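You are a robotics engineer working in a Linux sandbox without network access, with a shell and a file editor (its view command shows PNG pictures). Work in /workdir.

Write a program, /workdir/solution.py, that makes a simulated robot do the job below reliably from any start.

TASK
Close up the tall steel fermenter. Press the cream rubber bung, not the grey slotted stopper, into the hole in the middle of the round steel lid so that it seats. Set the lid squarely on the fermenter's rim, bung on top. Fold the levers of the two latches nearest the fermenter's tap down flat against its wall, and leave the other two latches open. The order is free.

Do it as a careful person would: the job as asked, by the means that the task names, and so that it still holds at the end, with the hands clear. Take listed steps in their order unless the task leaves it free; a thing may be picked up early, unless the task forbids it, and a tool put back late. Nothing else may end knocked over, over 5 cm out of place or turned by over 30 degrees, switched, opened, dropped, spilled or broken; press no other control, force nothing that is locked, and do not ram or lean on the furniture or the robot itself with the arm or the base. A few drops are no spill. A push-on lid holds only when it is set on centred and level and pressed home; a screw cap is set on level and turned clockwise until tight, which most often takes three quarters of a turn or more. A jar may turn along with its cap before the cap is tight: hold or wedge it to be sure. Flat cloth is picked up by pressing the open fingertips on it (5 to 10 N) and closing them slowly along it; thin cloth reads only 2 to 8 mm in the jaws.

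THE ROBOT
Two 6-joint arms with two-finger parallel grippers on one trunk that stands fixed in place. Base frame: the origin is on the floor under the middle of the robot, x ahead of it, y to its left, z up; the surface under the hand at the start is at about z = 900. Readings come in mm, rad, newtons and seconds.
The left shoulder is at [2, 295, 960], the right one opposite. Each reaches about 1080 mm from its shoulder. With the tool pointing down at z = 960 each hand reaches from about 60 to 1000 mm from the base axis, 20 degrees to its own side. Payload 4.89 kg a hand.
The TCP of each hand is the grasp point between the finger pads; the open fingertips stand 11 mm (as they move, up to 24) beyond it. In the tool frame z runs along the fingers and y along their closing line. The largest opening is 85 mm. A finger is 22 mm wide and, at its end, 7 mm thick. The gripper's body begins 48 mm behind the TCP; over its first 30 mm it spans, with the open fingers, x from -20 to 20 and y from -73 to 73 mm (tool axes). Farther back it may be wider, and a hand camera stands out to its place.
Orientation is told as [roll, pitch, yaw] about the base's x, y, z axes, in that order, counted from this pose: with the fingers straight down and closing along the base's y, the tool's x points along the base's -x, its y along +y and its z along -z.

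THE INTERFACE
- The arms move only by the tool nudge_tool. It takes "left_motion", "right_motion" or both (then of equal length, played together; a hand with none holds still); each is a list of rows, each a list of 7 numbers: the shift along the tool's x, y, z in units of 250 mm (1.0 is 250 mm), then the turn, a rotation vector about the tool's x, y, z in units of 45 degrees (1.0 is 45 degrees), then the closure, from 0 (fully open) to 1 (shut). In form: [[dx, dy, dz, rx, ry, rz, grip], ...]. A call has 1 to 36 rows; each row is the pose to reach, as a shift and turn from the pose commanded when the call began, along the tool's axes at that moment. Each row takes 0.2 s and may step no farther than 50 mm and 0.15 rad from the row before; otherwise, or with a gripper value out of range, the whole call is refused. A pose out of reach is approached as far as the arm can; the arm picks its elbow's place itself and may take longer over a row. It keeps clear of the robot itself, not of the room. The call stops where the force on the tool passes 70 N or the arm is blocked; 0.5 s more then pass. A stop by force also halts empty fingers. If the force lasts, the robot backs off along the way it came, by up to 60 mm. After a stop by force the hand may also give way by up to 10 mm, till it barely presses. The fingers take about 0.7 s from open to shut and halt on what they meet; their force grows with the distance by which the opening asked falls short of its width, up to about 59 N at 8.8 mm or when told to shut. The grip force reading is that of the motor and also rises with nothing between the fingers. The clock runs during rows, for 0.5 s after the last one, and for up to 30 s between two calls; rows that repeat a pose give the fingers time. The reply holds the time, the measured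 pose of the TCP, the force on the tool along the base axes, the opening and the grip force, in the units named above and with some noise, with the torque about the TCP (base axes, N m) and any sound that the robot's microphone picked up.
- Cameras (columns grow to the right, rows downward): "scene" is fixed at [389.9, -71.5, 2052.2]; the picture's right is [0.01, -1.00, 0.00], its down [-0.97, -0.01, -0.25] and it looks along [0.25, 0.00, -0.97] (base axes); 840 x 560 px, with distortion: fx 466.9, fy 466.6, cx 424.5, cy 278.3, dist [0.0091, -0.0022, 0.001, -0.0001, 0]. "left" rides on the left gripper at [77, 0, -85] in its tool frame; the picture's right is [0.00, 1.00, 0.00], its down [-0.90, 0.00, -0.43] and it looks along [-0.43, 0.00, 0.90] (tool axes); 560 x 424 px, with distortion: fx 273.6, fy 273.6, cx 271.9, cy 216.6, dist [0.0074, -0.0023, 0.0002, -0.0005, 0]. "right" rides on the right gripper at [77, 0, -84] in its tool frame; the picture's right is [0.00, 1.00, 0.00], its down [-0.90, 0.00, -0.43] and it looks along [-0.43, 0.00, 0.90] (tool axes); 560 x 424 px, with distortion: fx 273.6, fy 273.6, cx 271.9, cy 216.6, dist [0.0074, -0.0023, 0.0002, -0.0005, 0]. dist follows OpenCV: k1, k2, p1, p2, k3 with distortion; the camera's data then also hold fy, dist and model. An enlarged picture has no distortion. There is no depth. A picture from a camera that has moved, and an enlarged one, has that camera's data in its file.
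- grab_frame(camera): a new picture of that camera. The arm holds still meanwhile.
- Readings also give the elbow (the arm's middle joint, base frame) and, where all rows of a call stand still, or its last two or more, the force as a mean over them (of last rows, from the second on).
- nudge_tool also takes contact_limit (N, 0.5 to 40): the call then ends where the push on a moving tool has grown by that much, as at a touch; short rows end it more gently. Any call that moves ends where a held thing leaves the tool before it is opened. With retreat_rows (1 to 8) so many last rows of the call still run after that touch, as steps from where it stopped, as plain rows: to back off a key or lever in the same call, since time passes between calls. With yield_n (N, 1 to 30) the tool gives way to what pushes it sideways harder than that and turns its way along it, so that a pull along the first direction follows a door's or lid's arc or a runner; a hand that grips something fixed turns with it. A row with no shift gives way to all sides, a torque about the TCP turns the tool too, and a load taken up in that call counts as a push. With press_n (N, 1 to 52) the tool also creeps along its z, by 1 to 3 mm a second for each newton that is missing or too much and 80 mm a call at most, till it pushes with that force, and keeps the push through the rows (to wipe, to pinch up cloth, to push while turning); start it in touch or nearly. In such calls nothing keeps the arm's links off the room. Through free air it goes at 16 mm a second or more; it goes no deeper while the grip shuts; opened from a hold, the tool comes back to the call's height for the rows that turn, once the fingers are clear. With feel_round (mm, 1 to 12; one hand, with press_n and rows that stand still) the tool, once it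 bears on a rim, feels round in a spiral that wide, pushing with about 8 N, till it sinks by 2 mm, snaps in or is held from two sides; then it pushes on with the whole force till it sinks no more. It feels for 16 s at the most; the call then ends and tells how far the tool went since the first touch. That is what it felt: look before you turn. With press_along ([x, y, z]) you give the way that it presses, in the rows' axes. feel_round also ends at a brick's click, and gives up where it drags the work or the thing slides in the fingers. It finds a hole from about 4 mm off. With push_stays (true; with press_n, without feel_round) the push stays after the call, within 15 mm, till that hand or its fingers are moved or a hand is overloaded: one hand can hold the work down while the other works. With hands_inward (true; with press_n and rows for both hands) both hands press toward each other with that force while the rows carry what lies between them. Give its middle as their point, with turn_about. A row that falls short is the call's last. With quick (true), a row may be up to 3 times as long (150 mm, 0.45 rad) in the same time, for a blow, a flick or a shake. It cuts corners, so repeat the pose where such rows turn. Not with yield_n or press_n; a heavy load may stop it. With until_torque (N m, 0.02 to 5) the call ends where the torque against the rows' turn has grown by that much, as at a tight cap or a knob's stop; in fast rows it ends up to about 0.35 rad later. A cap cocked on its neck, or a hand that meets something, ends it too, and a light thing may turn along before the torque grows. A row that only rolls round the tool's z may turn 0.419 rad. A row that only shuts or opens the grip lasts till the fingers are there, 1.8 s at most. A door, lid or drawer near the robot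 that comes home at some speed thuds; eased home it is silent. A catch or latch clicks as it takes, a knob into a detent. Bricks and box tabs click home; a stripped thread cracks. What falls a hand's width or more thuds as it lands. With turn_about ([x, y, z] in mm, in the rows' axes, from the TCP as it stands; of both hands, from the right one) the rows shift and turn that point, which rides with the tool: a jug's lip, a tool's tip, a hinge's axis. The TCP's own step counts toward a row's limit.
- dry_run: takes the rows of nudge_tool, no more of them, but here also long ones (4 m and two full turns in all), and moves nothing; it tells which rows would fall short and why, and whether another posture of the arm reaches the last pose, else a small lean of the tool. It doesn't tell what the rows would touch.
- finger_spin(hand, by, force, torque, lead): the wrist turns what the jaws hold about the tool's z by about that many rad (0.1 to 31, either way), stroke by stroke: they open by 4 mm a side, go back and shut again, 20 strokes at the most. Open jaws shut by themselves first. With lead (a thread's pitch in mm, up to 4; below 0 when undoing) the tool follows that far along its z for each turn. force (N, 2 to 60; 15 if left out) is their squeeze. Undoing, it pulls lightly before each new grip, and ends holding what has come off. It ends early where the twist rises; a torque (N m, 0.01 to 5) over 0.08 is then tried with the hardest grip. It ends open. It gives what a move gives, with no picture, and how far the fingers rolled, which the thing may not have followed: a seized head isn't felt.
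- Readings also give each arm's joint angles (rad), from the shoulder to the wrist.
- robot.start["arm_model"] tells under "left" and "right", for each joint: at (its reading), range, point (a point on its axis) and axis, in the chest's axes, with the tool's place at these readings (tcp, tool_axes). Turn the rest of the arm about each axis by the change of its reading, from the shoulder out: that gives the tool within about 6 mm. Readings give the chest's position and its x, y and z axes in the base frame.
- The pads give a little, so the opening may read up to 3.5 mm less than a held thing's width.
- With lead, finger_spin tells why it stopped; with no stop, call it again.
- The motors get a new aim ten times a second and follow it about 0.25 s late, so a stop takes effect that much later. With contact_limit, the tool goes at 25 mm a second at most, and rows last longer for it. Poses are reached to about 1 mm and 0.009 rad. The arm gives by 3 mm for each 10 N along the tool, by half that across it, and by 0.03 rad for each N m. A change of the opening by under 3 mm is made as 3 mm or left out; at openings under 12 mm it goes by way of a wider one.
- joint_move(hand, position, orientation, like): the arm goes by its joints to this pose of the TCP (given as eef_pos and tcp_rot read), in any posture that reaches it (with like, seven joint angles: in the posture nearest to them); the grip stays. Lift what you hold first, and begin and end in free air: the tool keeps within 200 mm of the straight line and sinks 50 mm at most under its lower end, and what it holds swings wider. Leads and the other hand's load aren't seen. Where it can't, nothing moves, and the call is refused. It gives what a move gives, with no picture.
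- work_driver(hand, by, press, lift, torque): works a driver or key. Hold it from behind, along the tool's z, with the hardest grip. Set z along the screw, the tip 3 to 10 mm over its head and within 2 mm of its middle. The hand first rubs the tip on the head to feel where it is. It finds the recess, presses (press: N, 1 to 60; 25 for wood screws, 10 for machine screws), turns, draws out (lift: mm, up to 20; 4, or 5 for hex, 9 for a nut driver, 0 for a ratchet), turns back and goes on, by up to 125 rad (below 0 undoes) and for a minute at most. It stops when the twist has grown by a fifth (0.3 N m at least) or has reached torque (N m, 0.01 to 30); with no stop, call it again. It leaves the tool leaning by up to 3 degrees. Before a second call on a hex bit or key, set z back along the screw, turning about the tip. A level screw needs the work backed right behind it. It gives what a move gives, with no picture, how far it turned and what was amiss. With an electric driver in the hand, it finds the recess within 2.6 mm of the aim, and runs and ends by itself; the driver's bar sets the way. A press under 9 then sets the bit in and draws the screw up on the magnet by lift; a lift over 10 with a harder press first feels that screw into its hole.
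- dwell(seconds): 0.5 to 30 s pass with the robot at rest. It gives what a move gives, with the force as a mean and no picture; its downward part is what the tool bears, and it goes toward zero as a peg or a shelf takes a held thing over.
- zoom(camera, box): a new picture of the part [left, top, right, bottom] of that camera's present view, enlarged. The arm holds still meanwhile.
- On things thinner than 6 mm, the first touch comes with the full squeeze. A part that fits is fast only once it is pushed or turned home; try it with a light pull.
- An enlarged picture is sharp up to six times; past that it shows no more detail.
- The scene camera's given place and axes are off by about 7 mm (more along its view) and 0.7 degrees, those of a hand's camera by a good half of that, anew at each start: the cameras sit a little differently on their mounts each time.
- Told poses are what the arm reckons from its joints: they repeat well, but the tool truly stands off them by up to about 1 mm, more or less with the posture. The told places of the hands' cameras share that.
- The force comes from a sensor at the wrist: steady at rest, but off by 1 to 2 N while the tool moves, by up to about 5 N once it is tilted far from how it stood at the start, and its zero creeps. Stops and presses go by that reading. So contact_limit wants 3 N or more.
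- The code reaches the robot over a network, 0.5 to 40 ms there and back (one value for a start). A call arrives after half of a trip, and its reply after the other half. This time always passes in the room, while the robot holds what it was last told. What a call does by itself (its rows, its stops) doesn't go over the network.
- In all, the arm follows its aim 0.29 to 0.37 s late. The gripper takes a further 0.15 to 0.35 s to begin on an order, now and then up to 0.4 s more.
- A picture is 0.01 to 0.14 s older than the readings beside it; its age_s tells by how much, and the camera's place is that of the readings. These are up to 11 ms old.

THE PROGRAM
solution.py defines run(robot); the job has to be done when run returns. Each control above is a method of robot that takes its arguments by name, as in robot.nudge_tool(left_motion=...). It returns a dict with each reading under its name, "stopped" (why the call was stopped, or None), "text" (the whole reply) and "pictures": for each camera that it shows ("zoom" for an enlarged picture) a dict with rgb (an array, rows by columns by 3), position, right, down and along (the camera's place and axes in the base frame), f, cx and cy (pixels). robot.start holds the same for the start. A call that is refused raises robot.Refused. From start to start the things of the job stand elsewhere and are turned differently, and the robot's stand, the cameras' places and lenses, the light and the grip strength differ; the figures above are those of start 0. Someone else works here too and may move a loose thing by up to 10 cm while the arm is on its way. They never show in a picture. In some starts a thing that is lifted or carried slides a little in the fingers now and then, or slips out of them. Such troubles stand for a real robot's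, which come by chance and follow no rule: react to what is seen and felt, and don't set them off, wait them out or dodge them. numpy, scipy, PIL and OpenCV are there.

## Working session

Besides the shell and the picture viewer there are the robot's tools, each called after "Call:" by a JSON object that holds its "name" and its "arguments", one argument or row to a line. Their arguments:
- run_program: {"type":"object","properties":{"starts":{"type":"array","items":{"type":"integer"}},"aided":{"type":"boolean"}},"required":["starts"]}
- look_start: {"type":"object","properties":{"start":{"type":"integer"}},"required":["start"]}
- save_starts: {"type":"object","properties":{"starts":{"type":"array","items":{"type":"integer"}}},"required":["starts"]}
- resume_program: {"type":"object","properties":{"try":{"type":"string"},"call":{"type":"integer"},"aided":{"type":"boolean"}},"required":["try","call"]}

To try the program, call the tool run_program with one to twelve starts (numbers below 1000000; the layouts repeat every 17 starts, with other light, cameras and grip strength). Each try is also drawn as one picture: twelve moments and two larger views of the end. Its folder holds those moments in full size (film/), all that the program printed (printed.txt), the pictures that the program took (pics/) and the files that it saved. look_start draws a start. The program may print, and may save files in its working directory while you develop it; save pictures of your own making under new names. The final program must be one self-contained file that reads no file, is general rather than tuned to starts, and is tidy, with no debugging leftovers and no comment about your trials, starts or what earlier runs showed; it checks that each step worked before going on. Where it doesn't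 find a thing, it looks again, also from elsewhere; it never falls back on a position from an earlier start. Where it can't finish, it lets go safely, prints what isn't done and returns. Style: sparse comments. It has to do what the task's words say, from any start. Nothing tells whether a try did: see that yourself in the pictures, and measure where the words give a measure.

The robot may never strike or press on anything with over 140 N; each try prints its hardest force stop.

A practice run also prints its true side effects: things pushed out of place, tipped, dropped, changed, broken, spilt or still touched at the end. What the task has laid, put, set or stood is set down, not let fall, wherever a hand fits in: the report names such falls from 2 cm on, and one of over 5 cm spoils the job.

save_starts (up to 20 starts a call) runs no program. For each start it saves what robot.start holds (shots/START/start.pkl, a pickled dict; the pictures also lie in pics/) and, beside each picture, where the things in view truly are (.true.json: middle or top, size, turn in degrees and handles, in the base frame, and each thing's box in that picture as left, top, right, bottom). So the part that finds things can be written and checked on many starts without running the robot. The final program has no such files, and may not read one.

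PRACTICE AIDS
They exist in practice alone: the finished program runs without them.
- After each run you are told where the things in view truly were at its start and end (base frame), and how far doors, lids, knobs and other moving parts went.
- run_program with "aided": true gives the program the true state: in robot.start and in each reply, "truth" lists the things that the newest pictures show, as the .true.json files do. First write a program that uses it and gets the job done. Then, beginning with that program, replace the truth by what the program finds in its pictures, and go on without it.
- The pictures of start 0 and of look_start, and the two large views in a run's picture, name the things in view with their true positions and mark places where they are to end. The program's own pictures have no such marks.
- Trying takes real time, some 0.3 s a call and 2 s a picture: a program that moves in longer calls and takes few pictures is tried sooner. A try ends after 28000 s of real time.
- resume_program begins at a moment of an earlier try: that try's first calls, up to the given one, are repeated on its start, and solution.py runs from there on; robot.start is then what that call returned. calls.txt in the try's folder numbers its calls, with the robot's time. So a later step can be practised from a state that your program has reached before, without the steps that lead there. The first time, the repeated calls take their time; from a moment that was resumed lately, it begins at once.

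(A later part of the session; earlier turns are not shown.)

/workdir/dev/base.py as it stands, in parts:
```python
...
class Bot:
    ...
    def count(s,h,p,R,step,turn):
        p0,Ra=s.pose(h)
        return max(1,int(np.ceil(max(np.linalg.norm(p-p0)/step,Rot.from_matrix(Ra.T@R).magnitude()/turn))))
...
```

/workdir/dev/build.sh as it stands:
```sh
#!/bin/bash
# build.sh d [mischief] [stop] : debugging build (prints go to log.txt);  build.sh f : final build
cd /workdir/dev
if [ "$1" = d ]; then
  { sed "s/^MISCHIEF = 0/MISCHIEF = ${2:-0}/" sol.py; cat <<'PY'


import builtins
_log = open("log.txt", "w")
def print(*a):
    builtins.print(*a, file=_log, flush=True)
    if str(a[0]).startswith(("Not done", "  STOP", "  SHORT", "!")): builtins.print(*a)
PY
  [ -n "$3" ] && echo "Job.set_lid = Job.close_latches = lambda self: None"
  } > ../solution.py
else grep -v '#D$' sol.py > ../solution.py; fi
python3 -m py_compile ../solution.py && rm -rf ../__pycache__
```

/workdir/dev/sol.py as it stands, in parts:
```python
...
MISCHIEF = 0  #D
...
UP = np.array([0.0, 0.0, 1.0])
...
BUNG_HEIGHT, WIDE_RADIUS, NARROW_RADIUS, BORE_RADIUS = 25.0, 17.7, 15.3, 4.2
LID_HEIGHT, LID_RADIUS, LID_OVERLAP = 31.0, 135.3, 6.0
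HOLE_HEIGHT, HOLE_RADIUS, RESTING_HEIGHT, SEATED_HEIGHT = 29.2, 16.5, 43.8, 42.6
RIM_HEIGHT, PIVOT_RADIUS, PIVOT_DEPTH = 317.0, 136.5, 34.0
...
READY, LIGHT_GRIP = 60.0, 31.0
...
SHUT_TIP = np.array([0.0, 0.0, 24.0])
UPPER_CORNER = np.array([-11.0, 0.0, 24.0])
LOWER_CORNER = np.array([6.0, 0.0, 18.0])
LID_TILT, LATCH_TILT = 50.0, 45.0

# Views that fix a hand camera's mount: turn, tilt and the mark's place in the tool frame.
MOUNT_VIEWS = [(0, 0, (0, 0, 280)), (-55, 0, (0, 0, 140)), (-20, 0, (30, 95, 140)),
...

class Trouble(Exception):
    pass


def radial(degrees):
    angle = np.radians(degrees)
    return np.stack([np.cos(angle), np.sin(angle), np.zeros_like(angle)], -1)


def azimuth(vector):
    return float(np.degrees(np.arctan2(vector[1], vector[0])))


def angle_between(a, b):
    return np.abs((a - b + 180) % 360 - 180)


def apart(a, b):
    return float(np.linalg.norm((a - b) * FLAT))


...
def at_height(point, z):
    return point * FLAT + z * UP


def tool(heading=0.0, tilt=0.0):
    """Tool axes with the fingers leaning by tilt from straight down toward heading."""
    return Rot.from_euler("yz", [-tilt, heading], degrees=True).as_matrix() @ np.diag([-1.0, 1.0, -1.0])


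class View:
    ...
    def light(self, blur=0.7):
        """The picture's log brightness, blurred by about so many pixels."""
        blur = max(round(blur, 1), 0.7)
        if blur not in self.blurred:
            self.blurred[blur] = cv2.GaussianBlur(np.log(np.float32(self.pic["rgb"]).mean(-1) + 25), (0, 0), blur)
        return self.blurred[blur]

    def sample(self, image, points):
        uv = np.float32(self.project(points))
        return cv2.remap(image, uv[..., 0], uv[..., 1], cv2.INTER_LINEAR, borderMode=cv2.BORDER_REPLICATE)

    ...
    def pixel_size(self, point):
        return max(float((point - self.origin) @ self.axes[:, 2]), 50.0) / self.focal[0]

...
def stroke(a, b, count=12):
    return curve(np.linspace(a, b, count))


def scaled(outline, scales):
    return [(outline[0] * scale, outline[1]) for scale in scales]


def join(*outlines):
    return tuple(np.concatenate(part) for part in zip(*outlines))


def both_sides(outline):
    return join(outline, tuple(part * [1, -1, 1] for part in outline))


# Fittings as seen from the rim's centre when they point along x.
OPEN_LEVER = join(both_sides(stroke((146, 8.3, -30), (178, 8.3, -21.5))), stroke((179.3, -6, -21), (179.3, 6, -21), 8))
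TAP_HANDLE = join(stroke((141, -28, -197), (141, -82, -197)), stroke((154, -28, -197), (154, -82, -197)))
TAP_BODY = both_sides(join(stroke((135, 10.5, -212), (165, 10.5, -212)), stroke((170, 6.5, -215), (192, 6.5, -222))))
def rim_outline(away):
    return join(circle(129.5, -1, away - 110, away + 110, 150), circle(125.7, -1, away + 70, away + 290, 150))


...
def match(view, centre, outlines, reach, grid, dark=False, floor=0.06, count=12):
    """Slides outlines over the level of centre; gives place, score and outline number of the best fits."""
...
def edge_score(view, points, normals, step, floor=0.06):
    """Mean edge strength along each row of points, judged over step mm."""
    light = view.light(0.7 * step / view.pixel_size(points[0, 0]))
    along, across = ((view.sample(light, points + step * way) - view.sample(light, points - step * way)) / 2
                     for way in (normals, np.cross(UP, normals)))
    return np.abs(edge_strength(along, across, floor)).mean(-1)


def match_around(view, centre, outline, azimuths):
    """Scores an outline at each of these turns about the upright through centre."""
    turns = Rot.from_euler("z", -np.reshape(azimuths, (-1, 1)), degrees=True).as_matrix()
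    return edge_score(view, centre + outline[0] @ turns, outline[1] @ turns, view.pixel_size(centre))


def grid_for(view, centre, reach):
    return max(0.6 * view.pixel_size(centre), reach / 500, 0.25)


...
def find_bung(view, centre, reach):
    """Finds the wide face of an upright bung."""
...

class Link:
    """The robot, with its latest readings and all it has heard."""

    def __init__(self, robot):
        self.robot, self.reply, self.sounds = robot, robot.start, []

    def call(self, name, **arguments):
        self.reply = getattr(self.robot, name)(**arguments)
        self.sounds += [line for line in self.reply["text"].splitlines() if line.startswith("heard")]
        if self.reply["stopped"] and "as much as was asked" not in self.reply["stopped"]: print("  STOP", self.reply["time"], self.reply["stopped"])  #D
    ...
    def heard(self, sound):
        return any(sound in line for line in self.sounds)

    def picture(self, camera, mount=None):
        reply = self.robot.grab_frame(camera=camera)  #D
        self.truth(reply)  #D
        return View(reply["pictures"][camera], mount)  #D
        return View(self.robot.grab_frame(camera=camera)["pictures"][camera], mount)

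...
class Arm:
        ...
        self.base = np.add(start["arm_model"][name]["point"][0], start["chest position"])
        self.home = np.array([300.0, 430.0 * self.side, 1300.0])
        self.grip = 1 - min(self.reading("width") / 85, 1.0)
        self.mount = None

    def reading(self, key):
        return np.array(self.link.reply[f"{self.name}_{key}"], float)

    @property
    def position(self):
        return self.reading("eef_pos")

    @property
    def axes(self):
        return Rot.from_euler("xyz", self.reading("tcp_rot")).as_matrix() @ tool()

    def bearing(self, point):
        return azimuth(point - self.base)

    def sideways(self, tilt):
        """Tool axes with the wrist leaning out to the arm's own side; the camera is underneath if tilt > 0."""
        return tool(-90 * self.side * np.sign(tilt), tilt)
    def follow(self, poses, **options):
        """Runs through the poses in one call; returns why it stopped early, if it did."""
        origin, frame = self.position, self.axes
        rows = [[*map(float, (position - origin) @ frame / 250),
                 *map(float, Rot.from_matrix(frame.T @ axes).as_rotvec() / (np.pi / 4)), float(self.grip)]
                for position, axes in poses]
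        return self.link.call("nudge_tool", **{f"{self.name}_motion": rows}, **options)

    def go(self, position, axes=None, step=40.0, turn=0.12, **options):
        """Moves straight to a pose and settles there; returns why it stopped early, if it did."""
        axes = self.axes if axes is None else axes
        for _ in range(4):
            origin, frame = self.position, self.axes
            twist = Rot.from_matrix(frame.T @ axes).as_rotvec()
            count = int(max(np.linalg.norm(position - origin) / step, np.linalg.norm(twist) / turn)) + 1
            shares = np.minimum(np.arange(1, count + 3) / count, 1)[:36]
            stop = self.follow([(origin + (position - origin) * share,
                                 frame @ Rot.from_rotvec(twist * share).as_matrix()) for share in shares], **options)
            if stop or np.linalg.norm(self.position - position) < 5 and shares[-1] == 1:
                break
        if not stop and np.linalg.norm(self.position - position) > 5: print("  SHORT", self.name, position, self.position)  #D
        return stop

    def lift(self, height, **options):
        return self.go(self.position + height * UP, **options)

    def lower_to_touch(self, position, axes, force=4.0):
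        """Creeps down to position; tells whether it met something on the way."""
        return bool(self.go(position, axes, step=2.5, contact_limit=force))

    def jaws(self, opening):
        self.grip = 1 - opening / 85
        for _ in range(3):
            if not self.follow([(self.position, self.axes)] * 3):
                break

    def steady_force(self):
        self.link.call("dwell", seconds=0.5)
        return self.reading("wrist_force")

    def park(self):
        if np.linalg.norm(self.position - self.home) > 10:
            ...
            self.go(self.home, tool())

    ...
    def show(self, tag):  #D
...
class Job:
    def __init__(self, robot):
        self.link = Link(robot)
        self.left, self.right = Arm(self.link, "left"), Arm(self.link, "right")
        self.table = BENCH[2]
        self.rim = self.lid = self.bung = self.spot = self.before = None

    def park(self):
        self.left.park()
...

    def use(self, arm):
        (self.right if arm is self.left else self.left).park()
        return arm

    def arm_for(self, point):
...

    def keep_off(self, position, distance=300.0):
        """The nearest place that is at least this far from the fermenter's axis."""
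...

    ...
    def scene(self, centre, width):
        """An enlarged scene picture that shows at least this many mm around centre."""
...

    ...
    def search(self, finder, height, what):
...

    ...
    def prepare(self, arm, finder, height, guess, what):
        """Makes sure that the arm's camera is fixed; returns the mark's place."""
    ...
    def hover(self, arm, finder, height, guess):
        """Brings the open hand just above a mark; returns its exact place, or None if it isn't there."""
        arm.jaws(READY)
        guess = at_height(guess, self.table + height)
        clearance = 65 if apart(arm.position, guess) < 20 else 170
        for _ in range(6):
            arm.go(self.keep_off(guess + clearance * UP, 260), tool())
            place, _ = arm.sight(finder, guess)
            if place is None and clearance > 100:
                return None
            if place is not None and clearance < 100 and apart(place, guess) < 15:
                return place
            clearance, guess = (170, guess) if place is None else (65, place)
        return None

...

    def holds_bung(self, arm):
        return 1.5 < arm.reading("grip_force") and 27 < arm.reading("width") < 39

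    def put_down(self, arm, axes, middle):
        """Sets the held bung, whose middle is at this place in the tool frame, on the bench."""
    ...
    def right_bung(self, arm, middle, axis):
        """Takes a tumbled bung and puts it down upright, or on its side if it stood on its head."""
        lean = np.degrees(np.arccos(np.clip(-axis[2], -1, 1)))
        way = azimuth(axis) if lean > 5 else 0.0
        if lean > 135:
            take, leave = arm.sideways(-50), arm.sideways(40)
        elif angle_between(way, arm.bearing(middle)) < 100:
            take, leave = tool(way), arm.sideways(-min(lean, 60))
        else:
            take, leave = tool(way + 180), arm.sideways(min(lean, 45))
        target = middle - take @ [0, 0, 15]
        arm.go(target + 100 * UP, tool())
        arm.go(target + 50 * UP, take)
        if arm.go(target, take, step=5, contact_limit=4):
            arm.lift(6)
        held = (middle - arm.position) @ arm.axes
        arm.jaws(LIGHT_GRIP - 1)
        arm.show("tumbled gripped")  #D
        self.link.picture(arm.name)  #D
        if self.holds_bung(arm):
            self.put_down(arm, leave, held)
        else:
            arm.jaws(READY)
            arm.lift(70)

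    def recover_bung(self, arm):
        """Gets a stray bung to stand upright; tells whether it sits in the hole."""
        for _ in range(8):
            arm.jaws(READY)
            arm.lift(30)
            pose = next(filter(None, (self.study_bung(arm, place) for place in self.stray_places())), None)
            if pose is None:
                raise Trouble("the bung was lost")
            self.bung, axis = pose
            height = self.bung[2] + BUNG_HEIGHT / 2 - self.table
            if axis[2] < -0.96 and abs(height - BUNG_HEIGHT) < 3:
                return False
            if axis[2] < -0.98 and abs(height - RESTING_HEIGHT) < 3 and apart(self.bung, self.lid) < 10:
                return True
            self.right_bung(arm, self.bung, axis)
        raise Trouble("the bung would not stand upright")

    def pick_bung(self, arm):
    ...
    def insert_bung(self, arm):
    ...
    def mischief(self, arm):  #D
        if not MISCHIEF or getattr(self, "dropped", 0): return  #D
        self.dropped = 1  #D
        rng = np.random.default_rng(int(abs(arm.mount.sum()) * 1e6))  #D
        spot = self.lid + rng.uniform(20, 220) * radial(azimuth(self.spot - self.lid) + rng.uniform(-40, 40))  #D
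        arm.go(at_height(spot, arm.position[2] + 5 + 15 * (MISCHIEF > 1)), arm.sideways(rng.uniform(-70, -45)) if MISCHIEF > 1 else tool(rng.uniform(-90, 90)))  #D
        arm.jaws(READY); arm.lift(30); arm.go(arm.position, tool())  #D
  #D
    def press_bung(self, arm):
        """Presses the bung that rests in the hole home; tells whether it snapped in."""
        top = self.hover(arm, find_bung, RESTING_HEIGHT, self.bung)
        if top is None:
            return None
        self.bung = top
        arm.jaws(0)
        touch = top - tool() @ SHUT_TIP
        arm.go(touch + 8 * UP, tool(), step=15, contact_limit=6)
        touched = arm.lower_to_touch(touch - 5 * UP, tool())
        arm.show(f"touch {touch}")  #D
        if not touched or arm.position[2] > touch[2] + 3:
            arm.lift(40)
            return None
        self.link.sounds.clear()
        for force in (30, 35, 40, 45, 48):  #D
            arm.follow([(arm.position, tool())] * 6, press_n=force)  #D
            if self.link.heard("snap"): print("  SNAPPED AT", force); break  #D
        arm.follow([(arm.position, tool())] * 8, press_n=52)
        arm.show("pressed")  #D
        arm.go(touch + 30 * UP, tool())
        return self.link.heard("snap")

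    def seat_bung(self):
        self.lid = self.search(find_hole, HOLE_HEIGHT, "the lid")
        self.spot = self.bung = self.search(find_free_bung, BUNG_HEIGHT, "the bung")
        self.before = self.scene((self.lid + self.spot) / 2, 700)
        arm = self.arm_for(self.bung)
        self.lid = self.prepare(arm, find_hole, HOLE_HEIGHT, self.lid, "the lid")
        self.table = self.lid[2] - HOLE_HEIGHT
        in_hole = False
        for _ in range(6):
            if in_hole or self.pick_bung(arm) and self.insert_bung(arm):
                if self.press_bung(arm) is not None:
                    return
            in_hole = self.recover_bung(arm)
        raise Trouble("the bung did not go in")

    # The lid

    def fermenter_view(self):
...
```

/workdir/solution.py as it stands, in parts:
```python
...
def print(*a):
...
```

```bash
cd /workdir/dev; cp sol.py sol_v2.py; python3 - <<'E'
s=open('sol.py').read()
def rep(a,b):
    global s
    assert s.count(a)==1,(s.count(a),a)
    s=s.replace(a,b)
def between(a,b,new):
    global s
    i=s.index(a);j=s.index(b,i) if b else len(s)
    s=s[:i]+new+s[j:]
rep('''class Trouble(Exception):
    pass
''','''class Trouble(Exception):
    """The job cannot go on."""


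class Mishap(Exception):
    """A try at placing the lid has to be begun again."""
''')
between("OPEN_LEVER =","TAP_HANDLE =",'''LEVER_TIP = join(both_sides(stroke((166, 8.3, -24.7), (178, 8.3, -21.5), 6)),
                 stroke((179.3, -6, -21), (179.3, 6, -21), 8))
OPEN_LEVER = join(LEVER_TIP, both_sides(stroke((146, 8.3, -30), (164, 8.3, -25.2), 8)))
''')
between("def match_around(","def grid_for(",'''def turned(points, azimuths):
    return points @ Rot.from_euler("z", -np.reshape(azimuths, (-1, 1)), degrees=True).as_matrix()


def match_around(view, centre, outline, azimuths):
    """Scores an outline at each of these turns about the upright through centre."""
    points, normals = (turned(part, azimuths) for part in outline)
    return edge_score(view, centre + points, normals, view.pixel_size(centre))


''')
rep('''class Link:
''','''def find_latches(view, rim):
    """The azimuths of the four open latches, those nearest the tap first; None if they aren't clear to see."""
    turns = np.arange(0, 360, 0.25)
    levers = match_around(view, rim, OPEN_LEVER, turns).reshape(4, -1).mean(0)
    handle = turned(np.concatenate([stroke((x, -32, -197), (x, -80, -197))[0] for x in (144, 151)]), turns)
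    taps = np.zeros(len(turns))
    for centre in rim + np.outer((-8, -4, 0, 4, 8), UP):
        darkness = np.median(view.light()) - np.median(view.sample(view.light(), centre + handle), 1)
        edges = match_around(view, centre, TAP_HANDLE, turns) * match_around(view, centre, TAP_BODY, turns)
        taps = np.maximum(taps, edges * np.clip(2 * darkness, 0, 1))
    print("  FITTINGS levers", levers.max().round(2), turns[levers.argmax()], "tap", turns[taps.argmax()], taps.max().round(2), taps[angle_between(turns, turns[taps.argmax()]) > 25].max().round(2))  #D
    if levers.max() < 0.35 or taps.max() < 0.2:
        return None
    return sorted(turns[levers.argmax()] + 90 * np.arange(4), key=lambda a: angle_between(a, turns[taps.argmax()]))


class Link:
''')
rep('''    def bearing(self, point):''','''    @property
    def holding(self):
        """Whether the bung is between the fingers."""
        return self.reading("grip_force") > 1.5 and 27 < self.reading("width") < 39

    def bearing(self, point):''')
rep('''    def holds_bung(self, arm):
        return 1.5 < arm.reading("grip_force") and 27 < arm.reading("width") < 39

''','')
s=s.replace("self.holds_bung(arm)","arm.holding")
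rep('''            if stop or np.linalg.norm(self.position - position) < 5 and shares[-1] == 1:
                break
        if not stop and np.linalg.norm(self.position - position) > 5: print("  SHORT", self.name, position, self.position)  #D
        return stop
''','''            if stop or np.linalg.norm(self.position - position) < 5 and shares[-1] == 1:
                return stop
        print("  SHORT", self.name, position, self.position)  #D
        return "out of reach"
''')
rep('''    def steady_force(self):''','''    def release(self, rise):
        self.jaws(READY)
        self.lift(rise)

    def steady_force(self):''')
rep('''        arm.jaws(READY)
        arm.lift(70)
        arm.go(arm.position, tool())''','''        arm.release(70)
        arm.go(arm.position, tool())''')
rep('''            arm.jaws(READY)
            arm.lift(70)
''','''            arm.release(70)
''')
rep('''            arm.jaws(READY)
            arm.lift(30)
''','''            arm.release(30)
''')
rep('''                return True
            arm.jaws(READY)
        arm.lift(60)
''','''                return True
        arm.release(60)
''')
rep('''                arm.jaws(READY)
                arm.lift(45)
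''','''                arm.release(45)
''')
rep('''        self.rim = self.lid = self.bung = self.spot = self.before = None
''','''        self.lid = self.bung = self.spot = self.before = None
        self.rim = self.seen_rim = self.latches = None
''')
rep('''    def use(self, arm):''','''    def let_go(self):
        for arm in (self.left, self.right):
            if arm.holding:
                arm.lower_to_touch(at_height(arm.position, self.table + 20), arm.axes, 7)
                arm.release(60)
        self.park()

    def use(self, arm):''')
between("    def press_bung(",None,'''    def press_bung(self, arm):
        """Presses the bung in the hole home with shut fingers; tells whether it was there to be pressed."""
        for heading in (0, -60 * arm.side):
            top = self.hover(arm, find_bung, RESTING_HEIGHT, self.bung)
            if top is None:
                return False
            self.bung, axes = top, tool(heading)
            touch = top - axes @ SHUT_TIP
            arm.jaws(0)
            arm.go(touch + 8 * UP, axes, step=15, contact_limit=6)
            if not arm.lower_to_touch(touch - 5 * UP, axes) or arm.position[2] > touch[2] + 3:
                arm.show(f"bad touch {touch}")  #D
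                arm.lift(40)
                return False
            arm.show(f"touch {touch}")  #D
            arm.follow([(arm.position, axes)] * 14, press_n=52)
            arm.show("pressed")  #D
            arm.go(touch + 30 * UP, axes)
            if self.link.heard("snap"):
                break
        return True

    def work_bung_in(self, arm, in_hole):
        self.link.sounds.clear()
        for _ in range(6):
            if (in_hole or self.pick_bung(arm) and self.insert_bung(arm)) and self.press_bung(arm):
                return
            in_hole = self.recover_bung(arm)
        raise Trouble("the bung did not go in")

    def seat_bung(self):
        self.rim = self.search(find_rim, RIM_HEIGHT, "the fermenter")
        self.lid = self.search(find_hole, HOLE_HEIGHT, "the lid")
        self.spot = self.bung = self.search(find_free_bung, BUNG_HEIGHT, "the bung")
        self.before = self.scene((self.lid + self.spot) / 2, 700)
        arm = self.arm_for(self.bung)
        self.lid = self.prepare(arm, find_hole, HOLE_HEIGHT, self.lid, "the lid")
        self.table = self.lid[2] - HOLE_HEIGHT
        self.work_bung_in(arm, False)

    # The lid. The scene camera compares lid and rim in its own frame, in which the rim is at seen_rim.

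    def fermenter_view(self):
        return self.scene(self.rim - 50 * UP, 540)

    def measure_fermenter(self):
        self.park()
        scales = np.arange(0.96, 1.041, 0.005)
        for width in (540, 480, 620):
            self.rim = self.search(find_rim, RIM_HEIGHT, "the fermenter")
            self.park()
            view = self.scene(self.rim - 50 * UP, width)
            outlines = scaled(rim_outline(azimuth(self.rim - view.origin)), scales)
            self.rim, score, number = match(view, self.rim, outlines, 25, 0.5)[0]
            self.seen_rim = view.origin + (self.rim - view.origin) / scales[number]
            self.latches = find_latches(view, self.seen_rim)
            print("  RIM", self.rim, round(score, 2), round(scales[number], 3), self.seen_rim, np.array(self.latches))  #D
            if score > 0.6 and self.latches:
                return
        raise Trouble("the fermenter's rim, latches and tap could not be made out")

    def offset(self, outline, expected, reach=35):
        """How far a round thing is from where it is expected, counted from the rim; None if it isn't seen."""
        centre = self.seen_rim + expected
        for width in (440, 540):
            view = self.scene(centre, width + 2 * max(reach - 35, 0))
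            outlines = scaled(outline(azimuth(centre - view.origin)), np.arange(0.99, 1.011, 0.005))
            place, score, number = match(view, centre, outlines, reach, 0.5)[0]
            print("  OFFSET", outline.__name__, expected, place - centre, round(score, 2), number)  #D
            if score > 0.5:
                return place - centre
        return None

    def bung_over_rim(self):
        """Place and line of sight of the bung, counted from where it should end; None if it isn't up there."""
        view = self.fermenter_view()
        centre = self.seen_rim + (SEATED_HEIGHT - LID_OVERLAP) * UP
        for place in find_bung(view, centre, 130)[:1]:
            return place - centre, (view.origin - place) / (view.origin - place)[2]
        return None

    def bung_on_bench(self, arm):
        for _ in range(3):
            self.bung = self.prepare(arm, find_bung, SEATED_HEIGHT, self.bung, "the bung in the lid")
            top = self.hover(arm, find_bung, SEATED_HEIGHT, self.bung)
            if top is not None:
                self.bung = top
                return top
            self.bung = self.search(find_bung, SEATED_HEIGHT, "the bung in the lid")
        raise Trouble("the lid could not be measured")

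    def grip_lid(self, arm, top, sight=UP):
        """Feels for the lid beside the bung, whose top lies on the line of sight, and lifts it a little by the
        bung. Gives the place of the lid's foot in the tool frame, or None if the lid hasn't come along."""
        axes = tool(arm.bearing(top) - 20 * arm.side * (top[2] < self.table + 100), LID_TILT)
        arm.jaws(READY)
        for _ in range(3):
            touch = top - (SEATED_HEIGHT - LID_HEIGHT - 4) * UP - axes @ LOWER_CORNER
            arm.go(touch + 50 * UP, axes)
            if not (arm.go(touch + 8 * UP, axes, step=10, contact_limit=4)
                    or arm.lower_to_touch(touch - 10 * UP, axes, 3)):
                break
            arm.show(f"lid touch {touch}")  #D
            higher = arm.position[2] - touch[2]
            top = top + higher * sight
            if abs(higher) > 3:
                continue
            arm.go(at_height(touch, arm.position[2] + 4.2), axes)
            empty = arm.steady_force()
            arm.jaws(0)
            held = (top - SEATED_HEIGHT * UP - arm.position) @ arm.axes
            arm.show("lid gripped")  #D
            arm.lift(15, step=4)
            weight = (empty - arm.steady_force())[2]
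            arm.show(f"lid lifted {weight:.1f}")  #D
            if arm.holding and weight > 2.2:
                return held
            if arm.holding:
                arm.lower_to_touch(arm.position - 16 * UP, axes)
            break
        arm.release(50)
        return None

    def carry_lid(self, arm, held, foot, axes, **options):
        if arm.go(foot - axes @ held, axes, **options) or not arm.holding:
            raise Mishap

    def aim_lid(self, arm, held):
        """Corrects the rim's place by where the held lid is seen; gives the size of the correction."""
        error = self.offset(lid_outline, arm.position + arm.axes @ held - self.rim)
        if error is None:
            raise Mishap
        self.rim = self.rim - error
        return np.linalg.norm(error)

    def before_rim(self, foot):
        """The place beside the fermenter, on this foot's side, where the lid goes up and down."""
        return self.rim + LIFT_DISTANCE * radial(azimuth(foot - self.rim)) + LID_CLEARANCE * UP

    def raise_lid(self, arm, held):
        foot = arm.position + arm.axes @ held
        self.carry_lid(arm, held, self.keep_off(foot, LIFT_DISTANCE), arm.axes, step=15)
        self.carry_lid(arm, held, self.before_rim(foot), tool(arm.bearing(self.rim), LID_TILT), step=25, turn=0.08)
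        arm.show("lid up")  #D
        self.lid_mischief(arm, 3)  #D
        moved = self.offset(rim_outline, 0 * UP)
        if moved is None or np.linalg.norm(moved) > 2:
            raise Mishap
        self.aim_lid(arm, held)

    def lower_lid(self, arm, held):
        axes = tool(arm.bearing(self.rim), LID_TILT)
        self.carry_lid(arm, held, at_height(arm.position + arm.axes @ held, self.rim[2] + LID_CLEARANCE), arm.axes)
        self.carry_lid(arm, held, self.rim + LID_CLEARANCE * UP, axes, step=25)
        arm.show("lid over")  #D
        self.lid_mischief(arm, 4)  #D
        self.aim_lid(arm, held)
        for _ in range(4):
            self.carry_lid(arm, held, self.rim + 8 * UP, axes, step=10)
            if self.aim_lid(arm, held) > 4:
                continue
            self.carry_lid(arm, held, self.rim + 5 * UP, axes)
            arm.lower_to_touch(self.rim - (LID_OVERLAP + 10) * UP - axes @ held, axes, 7)
            arm.show(f"lid down {arm.position + arm.axes @ held - self.rim}")  #D
            self.aim_lid(arm, held)
            if not arm.holding or apart(arm.position + arm.axes @ held, self.rim) < 2:
                arm.release(45)
                return
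        raise Mishap

    def put_lid_back(self, arm, held):
        foot = arm.position + arm.axes @ held
        aside = self.before_rim(foot if apart(foot, self.rim) > 200 else self.bung)
        if apart(foot, self.rim) < LIFT_DISTANCE - 20 and foot[2] > self.table + 100:
            arm.go(at_height(foot, aside[2]) - arm.axes @ held, step=10)
            arm.go(aside - arm.axes @ held, step=25)
        foot = at_height(arm.position + arm.axes @ held, self.table)
        if not arm.go(foot + 25 * UP - arm.axes @ held, step=20):
            arm.lower_to_touch(foot - 10 * UP - arm.axes @ held, arm.axes, 7)
        self.bung = foot
        arm.release(50)

    def lid_is_on(self):
        error = self.offset(lid_outline, -LID_OVERLAP * UP)
        return error is not None and np.linalg.norm(error) < 3

    def set_lid(self):
        aloft = None
        for _ in range(6):
            if aloft is None:
                self.measure_fermenter()
                arm = self.arm_for(self.rim)
                held = self.grip_lid(arm, self.bung_on_bench(arm))
                if held is None:
                    self.lid = at_height(self.bung, self.table + HOLE_HEIGHT)
                    self.work_bung_in(arm, True)
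                    continue
            else:
                held = self.grip_lid(arm, self.rim + (SEATED_HEIGHT - LID_OVERLAP) * UP + aloft[0], aloft[1])
            try:
                if aloft is None:
                    self.raise_lid(arm, held)
                if held is not None:
                    self.lower_lid(arm, held)
            except Mishap:
                print("! mishap", self.link.reply["time"], arm.holding)  #D
                if arm.holding:
                    self.put_lid_back(arm, held)
                else:
                    self.bung = arm.position
                    arm.release(45)
            self.park()
            aloft = self.bung_over_rim()
            print("  ALOFT", aloft)  #D
            if aloft is not None and np.linalg.norm(aloft[0]) < 5 and self.lid_is_on():
                return
        raise Trouble("the lid would not sit on the rim")

    def lid_mischief(self, arm, kind):  #D
        if MISCHIEF != kind or getattr(self, "lid_dropped", 0): return  #D
        self.lid_dropped = 1  #D
        rng = np.random.default_rng(int(abs(arm.mount.sum()) * 1e6))  #D
        if kind == 4: arm.go(arm.position + rng.uniform(8, 70) * radial(rng.uniform(120, 240)))  #D
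        else: arm.lift(-rng.uniform(0, 250))  #D
        arm.jaws(READY)  #D
        raise Mishap  #D
  #D
    # The latches

    def fold(self, latch, inward):
        """Pushes a lever down along its arc with shut fingers; tells whether it clicked home."""
        out = radial(latch)
        arm = self.arm_for(out)
        axes = tool(latch - 180, LATCH_TILT)
        pivot = self.rim + (PIVOT_RADIUS - inward) * out - PIVOT_DEPTH * UP

        def at(angle):
            way = radial(angle) * (38 + 0.14 * max(angle, 0))
            return pivot + way[0] * out + way[1] * UP - axes @ UPPER_CORNER

        arm.grip = 1.0
        self.link.sounds.clear()
        log = []  #D
        if not (arm.go(at(38) + 50 * out + 30 * UP, axes) or arm.go(at(38), axes, step=10, contact_limit=6)):
            free = arm.steady_force()
            for angle in (24, 10, -10, -30, -42, -52, -58, -63, -67, -71, -75, -79):
                self.link.sounds.clear()
                stop = arm.go(at(angle), axes, step=3)
                log.append((angle, float(round((arm.reading("wrist_force") - free) @ out, 1)), float(round((arm.reading("wrist_force") - free)[2], 1))))  #D
                if stop or angle < -45 and self.link.heard("click") or (arm.reading("wrist_force") - free) @ out > 6:
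                    break
        print("  FOLD", latch, log)  #D
        clicked = self.link.heard("click")
        arm.go(arm.position + 50 * out, step=10)
        arm.lift(100)
        arm.park()
        return clicked

    def follow_fermenter(self):
        """Keeps up with the lidded fermenter if it has been shifted."""
        shift = self.offset(lid_outline, -LID_OVERLAP * UP, 110)
        if shift is None:
            raise Trouble("the lid is no longer seen on the fermenter")
        if np.linalg.norm(shift) > 4:
            self.rim, self.seen_rim = self.rim + shift, self.seen_rim + shift
            self.latches = find_latches(self.fermenter_view(), self.seen_rim) or self.latches

    def lever_showing(self, number):
        return match_around(self.fermenter_view(), self.seen_rim, LEVER_TIP, self.latches)[number]

    def close_latch(self, number):
        showing = self.lever_showing(number)
        for inward in (0, 4, -2):
            self.follow_fermenter()
            clicked = self.fold(self.latches[number], inward)
            print("  LEVER", number, clicked, showing.round(2), self.lever_showing(number).round(2))  #D
            if clicked and self.lever_showing(number) < max(0.7 * showing, 0.35):
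                return
        raise Trouble("a latch did not click shut")

    def close_latches(self):
        self.close_latch(0)
        self.close_latch(1)
        if not self.lid_is_on():
            print("The lid or the fermenter shifted while the latches were folded.")


def run(robot):
    job = Job(robot)
    steps = {"seating the bung": job.seat_bung, "setting the lid on": job.set_lid,
             "folding the latches": job.close_latches}
    try:
        for name in list(steps):
            steps[name]()
            del steps[name]
    except (Trouble, robot.Refused) as trouble:
        print(f"Not done: {', '.join(steps)} ({trouble}).")
        for camera in ("left", "right", "scene"): job.link.picture(camera)  #D
        job.let_go()
''')
rep("LID_TILT, LATCH_TILT = 50.0, 45.0\n","LID_TILT, LATCH_TILT = 50.0, 45.0\nLIFT_DISTANCE, LID_CLEARANCE = 360.0, 42.0\n")
rep("if not MISCHIEF or getattr(self, \"dropped\", 0)","if MISCHIEF not in (1, 2) or getattr(self, \"dropped\", 0)")
open('sol.py','w').write(s)
E
./build.sh d 1 stop; python3 -m pyflakes ../solution.py 2>&1 | head
```

```text
python3.13: No module named pyflakes
```

Call:
{"name": "run_program", "arguments": {
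  "starts": [100,101,102,103,104,105],
  "aided": true
}}

```text
start 100: the program ran to its end; ended at 253 s after 150 calls; force stops 0; side effects: none; picture: runs/017_start100/film.png
truly, at the start (base frame, mm): fermenter lid middle [502.0, -80.0, 915.0], turned 82.0 degrees; fermenter rim top [917.0, 37.0, 1217.0], turned -90.0 degrees; front right lid latch middle [829.0, -91.0, 1188.0], turned to 100.0 degrees (shut 0.0, open 100.0); front left lid latch middle [789.0, 125.0, 1188.0], turned to 100.0 degrees (shut 0.0, open 100.0)
truly, at the end (base frame, mm): fermenter lid middle [502.0, -81.0, 915.0], turned 82.0 degrees; fermenter rim top [917.0, 37.0, 1217.0], turned -90.0 degrees; front right lid latch middle [829.0, -91.0, 1188.0], turned to 100.0 degrees (shut 0.0, open 100.0); front left lid latch middle [789.0, 125.0, 1188.0], turned to 100.0 degrees (shut 0.0, open 100.0); drilled bung middle [502.0, -81.0, 930.0], turned -66.0 degrees; fermenter valve lever middle [763.0, 31.0, 1019.0], turned to 0.0 degrees (shut 0.0, open 90.0); front right latch bail middle [823.0, -99.0, 1227.0], turned to -118.0 degrees (shut 0.0, open -118.0); return hose middle [870.0, -221.0, 905.0]; feed hose middle [883.0, -227.0, 913.0]; front left latch bail middle [781.0, 131.0, 1227.0], turned to -118.0 degrees (shut 0.0, open -118.0); fermenter middle [888.0, 27.0, 1058.0], turned -71.0 degrees; pint glass middle [740.0, 280.0, 975.0], turned -90.0 degrees; temperature controller middle [793.0, -419.0, 926.0], turned -84.0 degrees
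truly, parts that move: front right lid latch turns from 0 (shut) to 100 (open) degrees: 100 at the start, 100 to 100 on the way, 100 at the end; front left lid latch turns from 0 (shut) to 100 (open) degrees: 100 at the start, 100 to 100 on the way, 100 at the end; front right latch bail turns from 0 (shut) to -118 (open) degrees: -118 at the start, -118 to -118 on the way, -118 at the end; fermenter valve lever turns from 0 (shut) to 90 (open) degrees: 0 at the start, 0 to 0 on the way, 0 at the end; front left latch bail turns from 0 (shut) to -118 (open) degrees: -118 at the start, -118 to -118 on the way, -118 at the end
  STOP 103.2 stopped in row 9 (left hand): the held thing left the tool; the commanded pose is now the measured one

start 101: the program ran to its end; ended at 194 s after 120 calls; force stops 0; side effects: none; picture: runs/017_start101/film.png
truly, at the start (base frame, mm): fermenter lid middle [452.0, 28.0, 915.0], turned 10.0 degrees; fermenter rim top [867.0, 37.0, 1217.0], turned -90.0 degrees; front right lid latch middle [779.0, -91.0, 1188.0], turned to 100.0 degrees (shut 0.0, open 100.0); front left lid latch middle [739.0, 125.0, 1188.0], turned to 100.0 degrees (shut 0.0, open 100.0); front left latch bail middle [731.0, 131.0, 1227.0], turned to -118.0 degrees (shut 0.0, open -118.0); front right latch bail middle [773.0, -99.0, 1227.0], turned to -118.0 degrees (shut 0.0, open -118.0)
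truly, at the end (base frame, mm): fermenter lid middle [452.0, 28.0, 915.0], turned 10.0 degrees; fermenter rim top [867.0, 37.0, 1217.0], turned -90.0 degrees; front right lid latch middle [779.0, -91.0, 1188.0], turned to 100.0 degrees (shut 0.0, open 100.0); front left lid latch middle [739.0, 125.0, 1188.0], turned to 100.0 degrees (shut 0.0, open 100.0); drilled bung middle [452.0, 28.0, 930.0], turned 38.0 degrees; fermenter valve lever middle [713.0, 31.0, 1019.0], turned to 0.0 degrees (shut 0.0, open 90.0); pint glass middle [690.0, 280.0, 975.0], turned -90.0 degrees; front left latch bail middle [731.0, 131.0, 1227.0], turned to -118.0 degrees (shut 0.0, open -118.0); fermenter middle [838.0, 27.0, 1058.0], turned -71.0 degrees; front right latch bail middle [773.0, -99.0, 1227.0], turned to -118.0 degrees (shut 0.0, open -118.0)
truly, parts that move: front right lid latch turns from 0 (shut) to 100 (open) degrees: 100 at the start, 100 to 100 on the way, 100 at the end; front left lid latch turns from 0 (shut) to 100 (open) degrees: 100 at the start, 100 to 100 on the way, 100 at the end; front left latch bail turns from 0 (shut) to -118 (open) degrees: -118 at the start, -118 to -118 on the way, -118 at the end; front right latch bail turns from 0 (shut) to -118 (open) degrees: -118 at the start, -118 to -118 on the way, -118 at the end; fermenter valve lever turns from 0 (shut) to 90 (open) degrees: 0 at the start, 0 to 0 on the way, 0 at the end; back left lid latch turns from 0 (shut) to 100 (open) degrees: 100 at the start, 100 to 100 on the way, 100 at the end; back left latch bail turns from 0 (shut) to -118 (open) degrees: -118 at the start, -118 to -118 on the way, -118 at the end

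start 102: the program ran to its end; ended at 191 s after 120 calls; force stops 0; side effects: none; picture: runs/017_start102/film.png
truly, at the start (base frame, mm): fermenter lid middle [474.0, -51.0, 915.0], turned -90.0 degrees; fermenter rim top [867.0, -63.0, 1217.0], turned -90.0 degrees; front right lid latch middle [779.0, -191.0, 1188.0], turned to 100.0 degrees (shut 0.0, open 100.0); front left lid latch middle [739.0, 25.0, 1188.0], turned to 100.0 degrees (shut 0.0, open 100.0); front left latch bail middle [731.0, 31.0, 1227.0], turned to -118.0 degrees (shut 0.0, open -118.0); drilled bung middle [500.0, 130.0, 912.0], turned -90.0 degrees
truly, at the end (base frame, mm): fermenter lid middle [474.0, -51.0, 915.0], turned -90.0 degrees; fermenter rim top [867.0, -63.0, 1217.0], turned -90.0 degrees; front right lid latch middle [779.0, -191.0, 1188.0], turned to 100.0 degrees (shut 0.0, open 100.0); front left lid latch middle [739.0, 25.0, 1188.0], turned to 100.0 degrees (shut 0.0, open 100.0); drilled bung middle [474.0, -51.0, 930.0], turned 143.0 degrees; fermenter valve lever middle [713.0, -69.0, 1019.0], turned to 0.0 degrees (shut 0.0, open 90.0); pint glass middle [690.0, 180.0, 975.0], turned -90.0 degrees; front left latch bail middle [731.0, 31.0, 1227.0], turned to -118.0 degrees (shut 0.0, open -118.0); fermenter middle [838.0, -73.0, 1058.0], turned -71.0 degrees; front right latch bail middle [773.0, -199.0, 1227.0], turned to -118.0 degrees (shut 0.0, open -118.0); airlock middle [675.0, 332.0, 915.0], turned -99.0 degrees; return hose middle [820.0, -321.0, 905.0]; airlock bell middle [694.0, 329.0, 913.0], turned -99.0 degrees
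truly, parts that move: front right lid latch turns from 0 (shut) to 100 (open) degrees: 100 at the start, 100 to 100 on the way, 100 at the end; front left lid latch turns from 0 (shut) to 100 (open) degrees: 100 at the start, 100 to 100 on the way, 100 at the end; front left latch bail turns from 0 (shut) to -118 (open) degrees: -118 at the start, -118 to -118 on the way, -118 at the end; fermenter valve lever turns from 0 (shut) to 90 (open) degrees: 0 at the start, 0 to 0 on the way, 0 at the end; front right latch bail turns from 0 (shut) to -118 (open) degrees: -118 at the start, -118 to -118 on the way, -118 at the end; back left lid latch turns from 0 (shut) to 100 (open) degrees: 100 at the start, 100 to 100 on the way, 100 at the end; back left latch bail turns from 0 (shut) to -118 (open) degrees: -118 at the start, -118 to -118 on the way, -118 at the end

start 103: the program ran to its end; ended at 120 s after 89 calls; force stops 0; side effects: none; picture: runs/017_start103/film.png
truly, at the start (base frame, mm): fermenter lid middle [421.0, -137.0, 915.0], turned 2.0 degrees; fermenter rim top [817.0, -63.0, 1217.0], turned -90.0 degrees; front right lid latch middle [729.0, -191.0, 1188.0], turned to 100.0 degrees (shut 0.0, open 100.0); front left lid latch middle [689.0, 25.0, 1188.0], turned to 100.0 degrees (shut 0.0, open 100.0); front left latch bail middle [681.0, 31.0, 1227.0], turned to -118.0 degrees (shut 0.0, open -118.0); front right latch bail middle [723.0, -199.0, 1227.0], turned to -118.0 degrees (shut 0.0, open -118.0)
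truly, at the end (base frame, mm): fermenter lid middle [421.0, -137.0, 915.0], turned 2.0 degrees; fermenter rim top [817.0, -63.0, 1217.0], turned -90.0 degrees; front right lid latch middle [729.0, -191.0, 1188.0], turned to 100.0 degrees (shut 0.0, open 100.0); front left lid latch middle [689.0, 25.0, 1188.0], turned to 100.0 degrees (shut 0.0, open 100.0); drilled bung middle [421.0, -137.0, 930.0], turned -17.0 degrees; fermenter valve lever middle [663.0, -69.0, 1019.0], turned to 0.0 degrees (shut 0.0, open 90.0); front right latch bail middle [723.0, -199.0, 1227.0], turned to -118.0 degrees (shut 0.0, open -118.0); front left latch bail middle [681.0, 31.0, 1227.0], turned to -118.0 degrees (shut 0.0, open -118.0); pint glass middle [640.0, 180.0, 975.0], turned -90.0 degrees; fermenter middle [788.0, -73.0, 1058.0], turned -71.0 degrees; return hose middle [770.0, -321.0, 905.0]; feed hose middle [783.0, -327.0, 913.0]
truly, parts that move: front right lid latch turns from 0 (shut) to 100 (open) degrees: 100 at the start, 100 to 100 on the way, 100 at the end; front left lid latch turns from 0 (shut) to 100 (open) degrees: 100 at the start, 100 to 100 on the way, 100 at the end; front left latch bail turns from 0 (shut) to -118 (open) degrees: -118 at the start, -118 to -118 on the way, -118 at the end; front right latch bail turns from 0 (shut) to -118 (open) degrees: -118 at the start, -118 to -118 on the way, -118 at the end; fermenter valve lever turns from 0 (shut) to 90 (open) degrees: 0 at the start, 0 to 0 on the way, 0 at the end; back left lid latch turns from 0 (shut) to 100 (open) degrees: 100 at the start, 100 to 100 on the way, 100 at the end

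start 104: the program ran to its end; ended at 190 s after 120 calls; force stops 0; side effects: none; picture: runs/017_start104/film.png
truly, at the start (base frame, mm): fermenter lid middle [507.0, -136.0, 915.0], turned -177.0 degrees; fermenter rim top [917.0, -63.0, 1217.0], turned -90.0 degrees; front right lid latch middle [829.0, -191.0, 1188.0], turned to 100.0 degrees (shut 0.0, open 100.0); front left lid latch middle [789.0, 25.0, 1188.0], turned to 100.0 degrees (shut 0.0, open 100.0); front left latch bail middle [781.0, 31.0, 1227.0], turned to -118.0 degrees (shut 0.0, open -118.0)
truly, at the end (base frame, mm): fermenter lid middle [507.0, -136.0, 915.0], turned -177.0 degrees; fermenter rim top [917.0, -63.0, 1217.0], turned -90.0 degrees; front right lid latch middle [829.0, -191.0, 1188.0], turned to 100.0 degrees (shut 0.0, open 100.0); front left lid latch middle [789.0, 25.0, 1188.0], turned to 100.0 degrees (shut 0.0, open 100.0); drilled bung middle [507.0, -136.0, 930.0], turned -112.0 degrees; fermenter valve lever middle [763.0, -69.0, 1019.0], turned to 0.0 degrees (shut 0.0, open 90.0); pint glass middle [740.0, 180.0, 975.0], turned -90.0 degrees; front left latch bail middle [781.0, 31.0, 1227.0], turned to -118.0 degrees (shut 0.0, open -118.0); front right latch bail middle [823.0, -199.0, 1227.0], turned to -118.0 degrees (shut 0.0, open -118.0); fermenter middle [888.0, -73.0, 1058.0], turned -71.0 degrees; return hose middle [870.0, -321.0, 905.0]; feed hose middle [884.0, -327.0, 913.0]
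truly, parts that move: front right lid latch turns from 0 (shut) to 100 (open) degrees: 100 at the start, 100 to 100 on the way, 100 at the end; front left lid latch turns from 0 (shut) to 100 (open) degrees: 100 at the start, 100 to 100 on the way, 100 at the end; front left latch bail turns from 0 (shut) to -118 (open) degrees: -118 at the start, -118 to -118 on the way, -118 at the end; front right latch bail turns from 0 (shut) to -118 (open) degrees: -118 at the start, -118 to -118 on the way, -118 at the end; fermenter valve lever turns from 0 (shut) to 90 (open) degrees: 0 at the start, 0 to 0 on the way, 0 at the end; back left lid latch turns from 0 (shut) to 100 (open) degrees: 100 at the start, 100 to 100 on the way, 100 at the end

start 105: the program ran to its end; ended at 197 s after 120 calls; force stops 0; side effects: none; picture: runs/017_start105/film.png
truly, at the start (base frame, mm): fermenter lid middle [465.0, -148.0, 915.0], turned 87.0 degrees; fermenter rim top [867.0, -13.0, 1217.0], turned -90.0 degrees; front right lid latch middle [779.0, -141.0, 1188.0], turned to 100.0 degrees (shut 0.0, open 100.0); front left lid latch middle [739.0, 75.0, 1188.0], turned to 100.0 degrees (shut 0.0, open 100.0); front left latch bail middle [731.0, 81.0, 1227.0], turned to -118.0 degrees (shut 0.0, open -118.0); front right latch bail middle [773.0, -149.0, 1227.0], turned to -118.0 degrees (shut 0.0, open -118.0)
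truly, at the end (base frame, mm): fermenter lid middle [465.0, -148.0, 915.0], turned 87.0 degrees; fermenter rim top [867.0, -13.0, 1217.0], turned -90.0 degrees; front right lid latch middle [779.0, -141.0, 1188.0], turned to 100.0 degrees (shut 0.0, open 100.0); front left lid latch middle [739.0, 75.0, 1188.0], turned to 100.0 degrees (shut 0.0, open 100.0); drilled bung middle [465.0, -148.0, 930.0], turned 67.0 degrees; fermenter valve lever middle [713.0, -19.0, 1019.0], turned to 0.0 degrees (shut 0.0, open 90.0); front right latch bail middle [773.0, -149.0, 1227.0], turned to -118.0 degrees (shut 0.0, open -118.0); return hose middle [820.0, -271.0, 905.0]; feed hose middle [833.0, -277.0, 913.0]; front left latch bail middle [731.0, 81.0, 1227.0], turned to -118.0 degrees (shut 0.0, open -118.0); fermenter middle [838.0, -23.0, 1058.0], turned -71.0 degrees; temperature controller middle [743.0, -469.0, 926.0], turned -84.0 degrees; pint glass middle [690.0, 230.0, 975.0], turned -90.0 degrees
truly, parts that move: front right lid latch turns from 0 (shut) to 100 (open) degrees: 100 at the start, 100 to 100 on the way, 100 at the end; front left lid latch turns from 0 (shut) to 100 (open) degrees: 100 at the start, 100 to 100 on the way, 100 at the end; front left latch bail turns from 0 (shut) to -118 (open) degrees: -118 at the start, -118 to -118 on the way, -118 at the end; front right latch bail turns from 0 (shut) to -118 (open) degrees: -118 at the start, -118 to -118 on the way, -118 at the end; fermenter valve lever turns from 0 (shut) to 90 (open) degrees: 0 at the start, 0 to 0 on the way, 0 at the end; controller down key slides from 0 (shut) to 1 (open) mm: -0 at the start, -0 to -0 on the way, -0 at the end; controller set key slides from 0 (shut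) to 1 (open) mm: -0 at the start, -0 to -0 on the way, -0 at the end; controller up key slides from 0 (shut) to 1 (open) mm: -0 at the start, -0 to -0 on the way, -0 at the end
```

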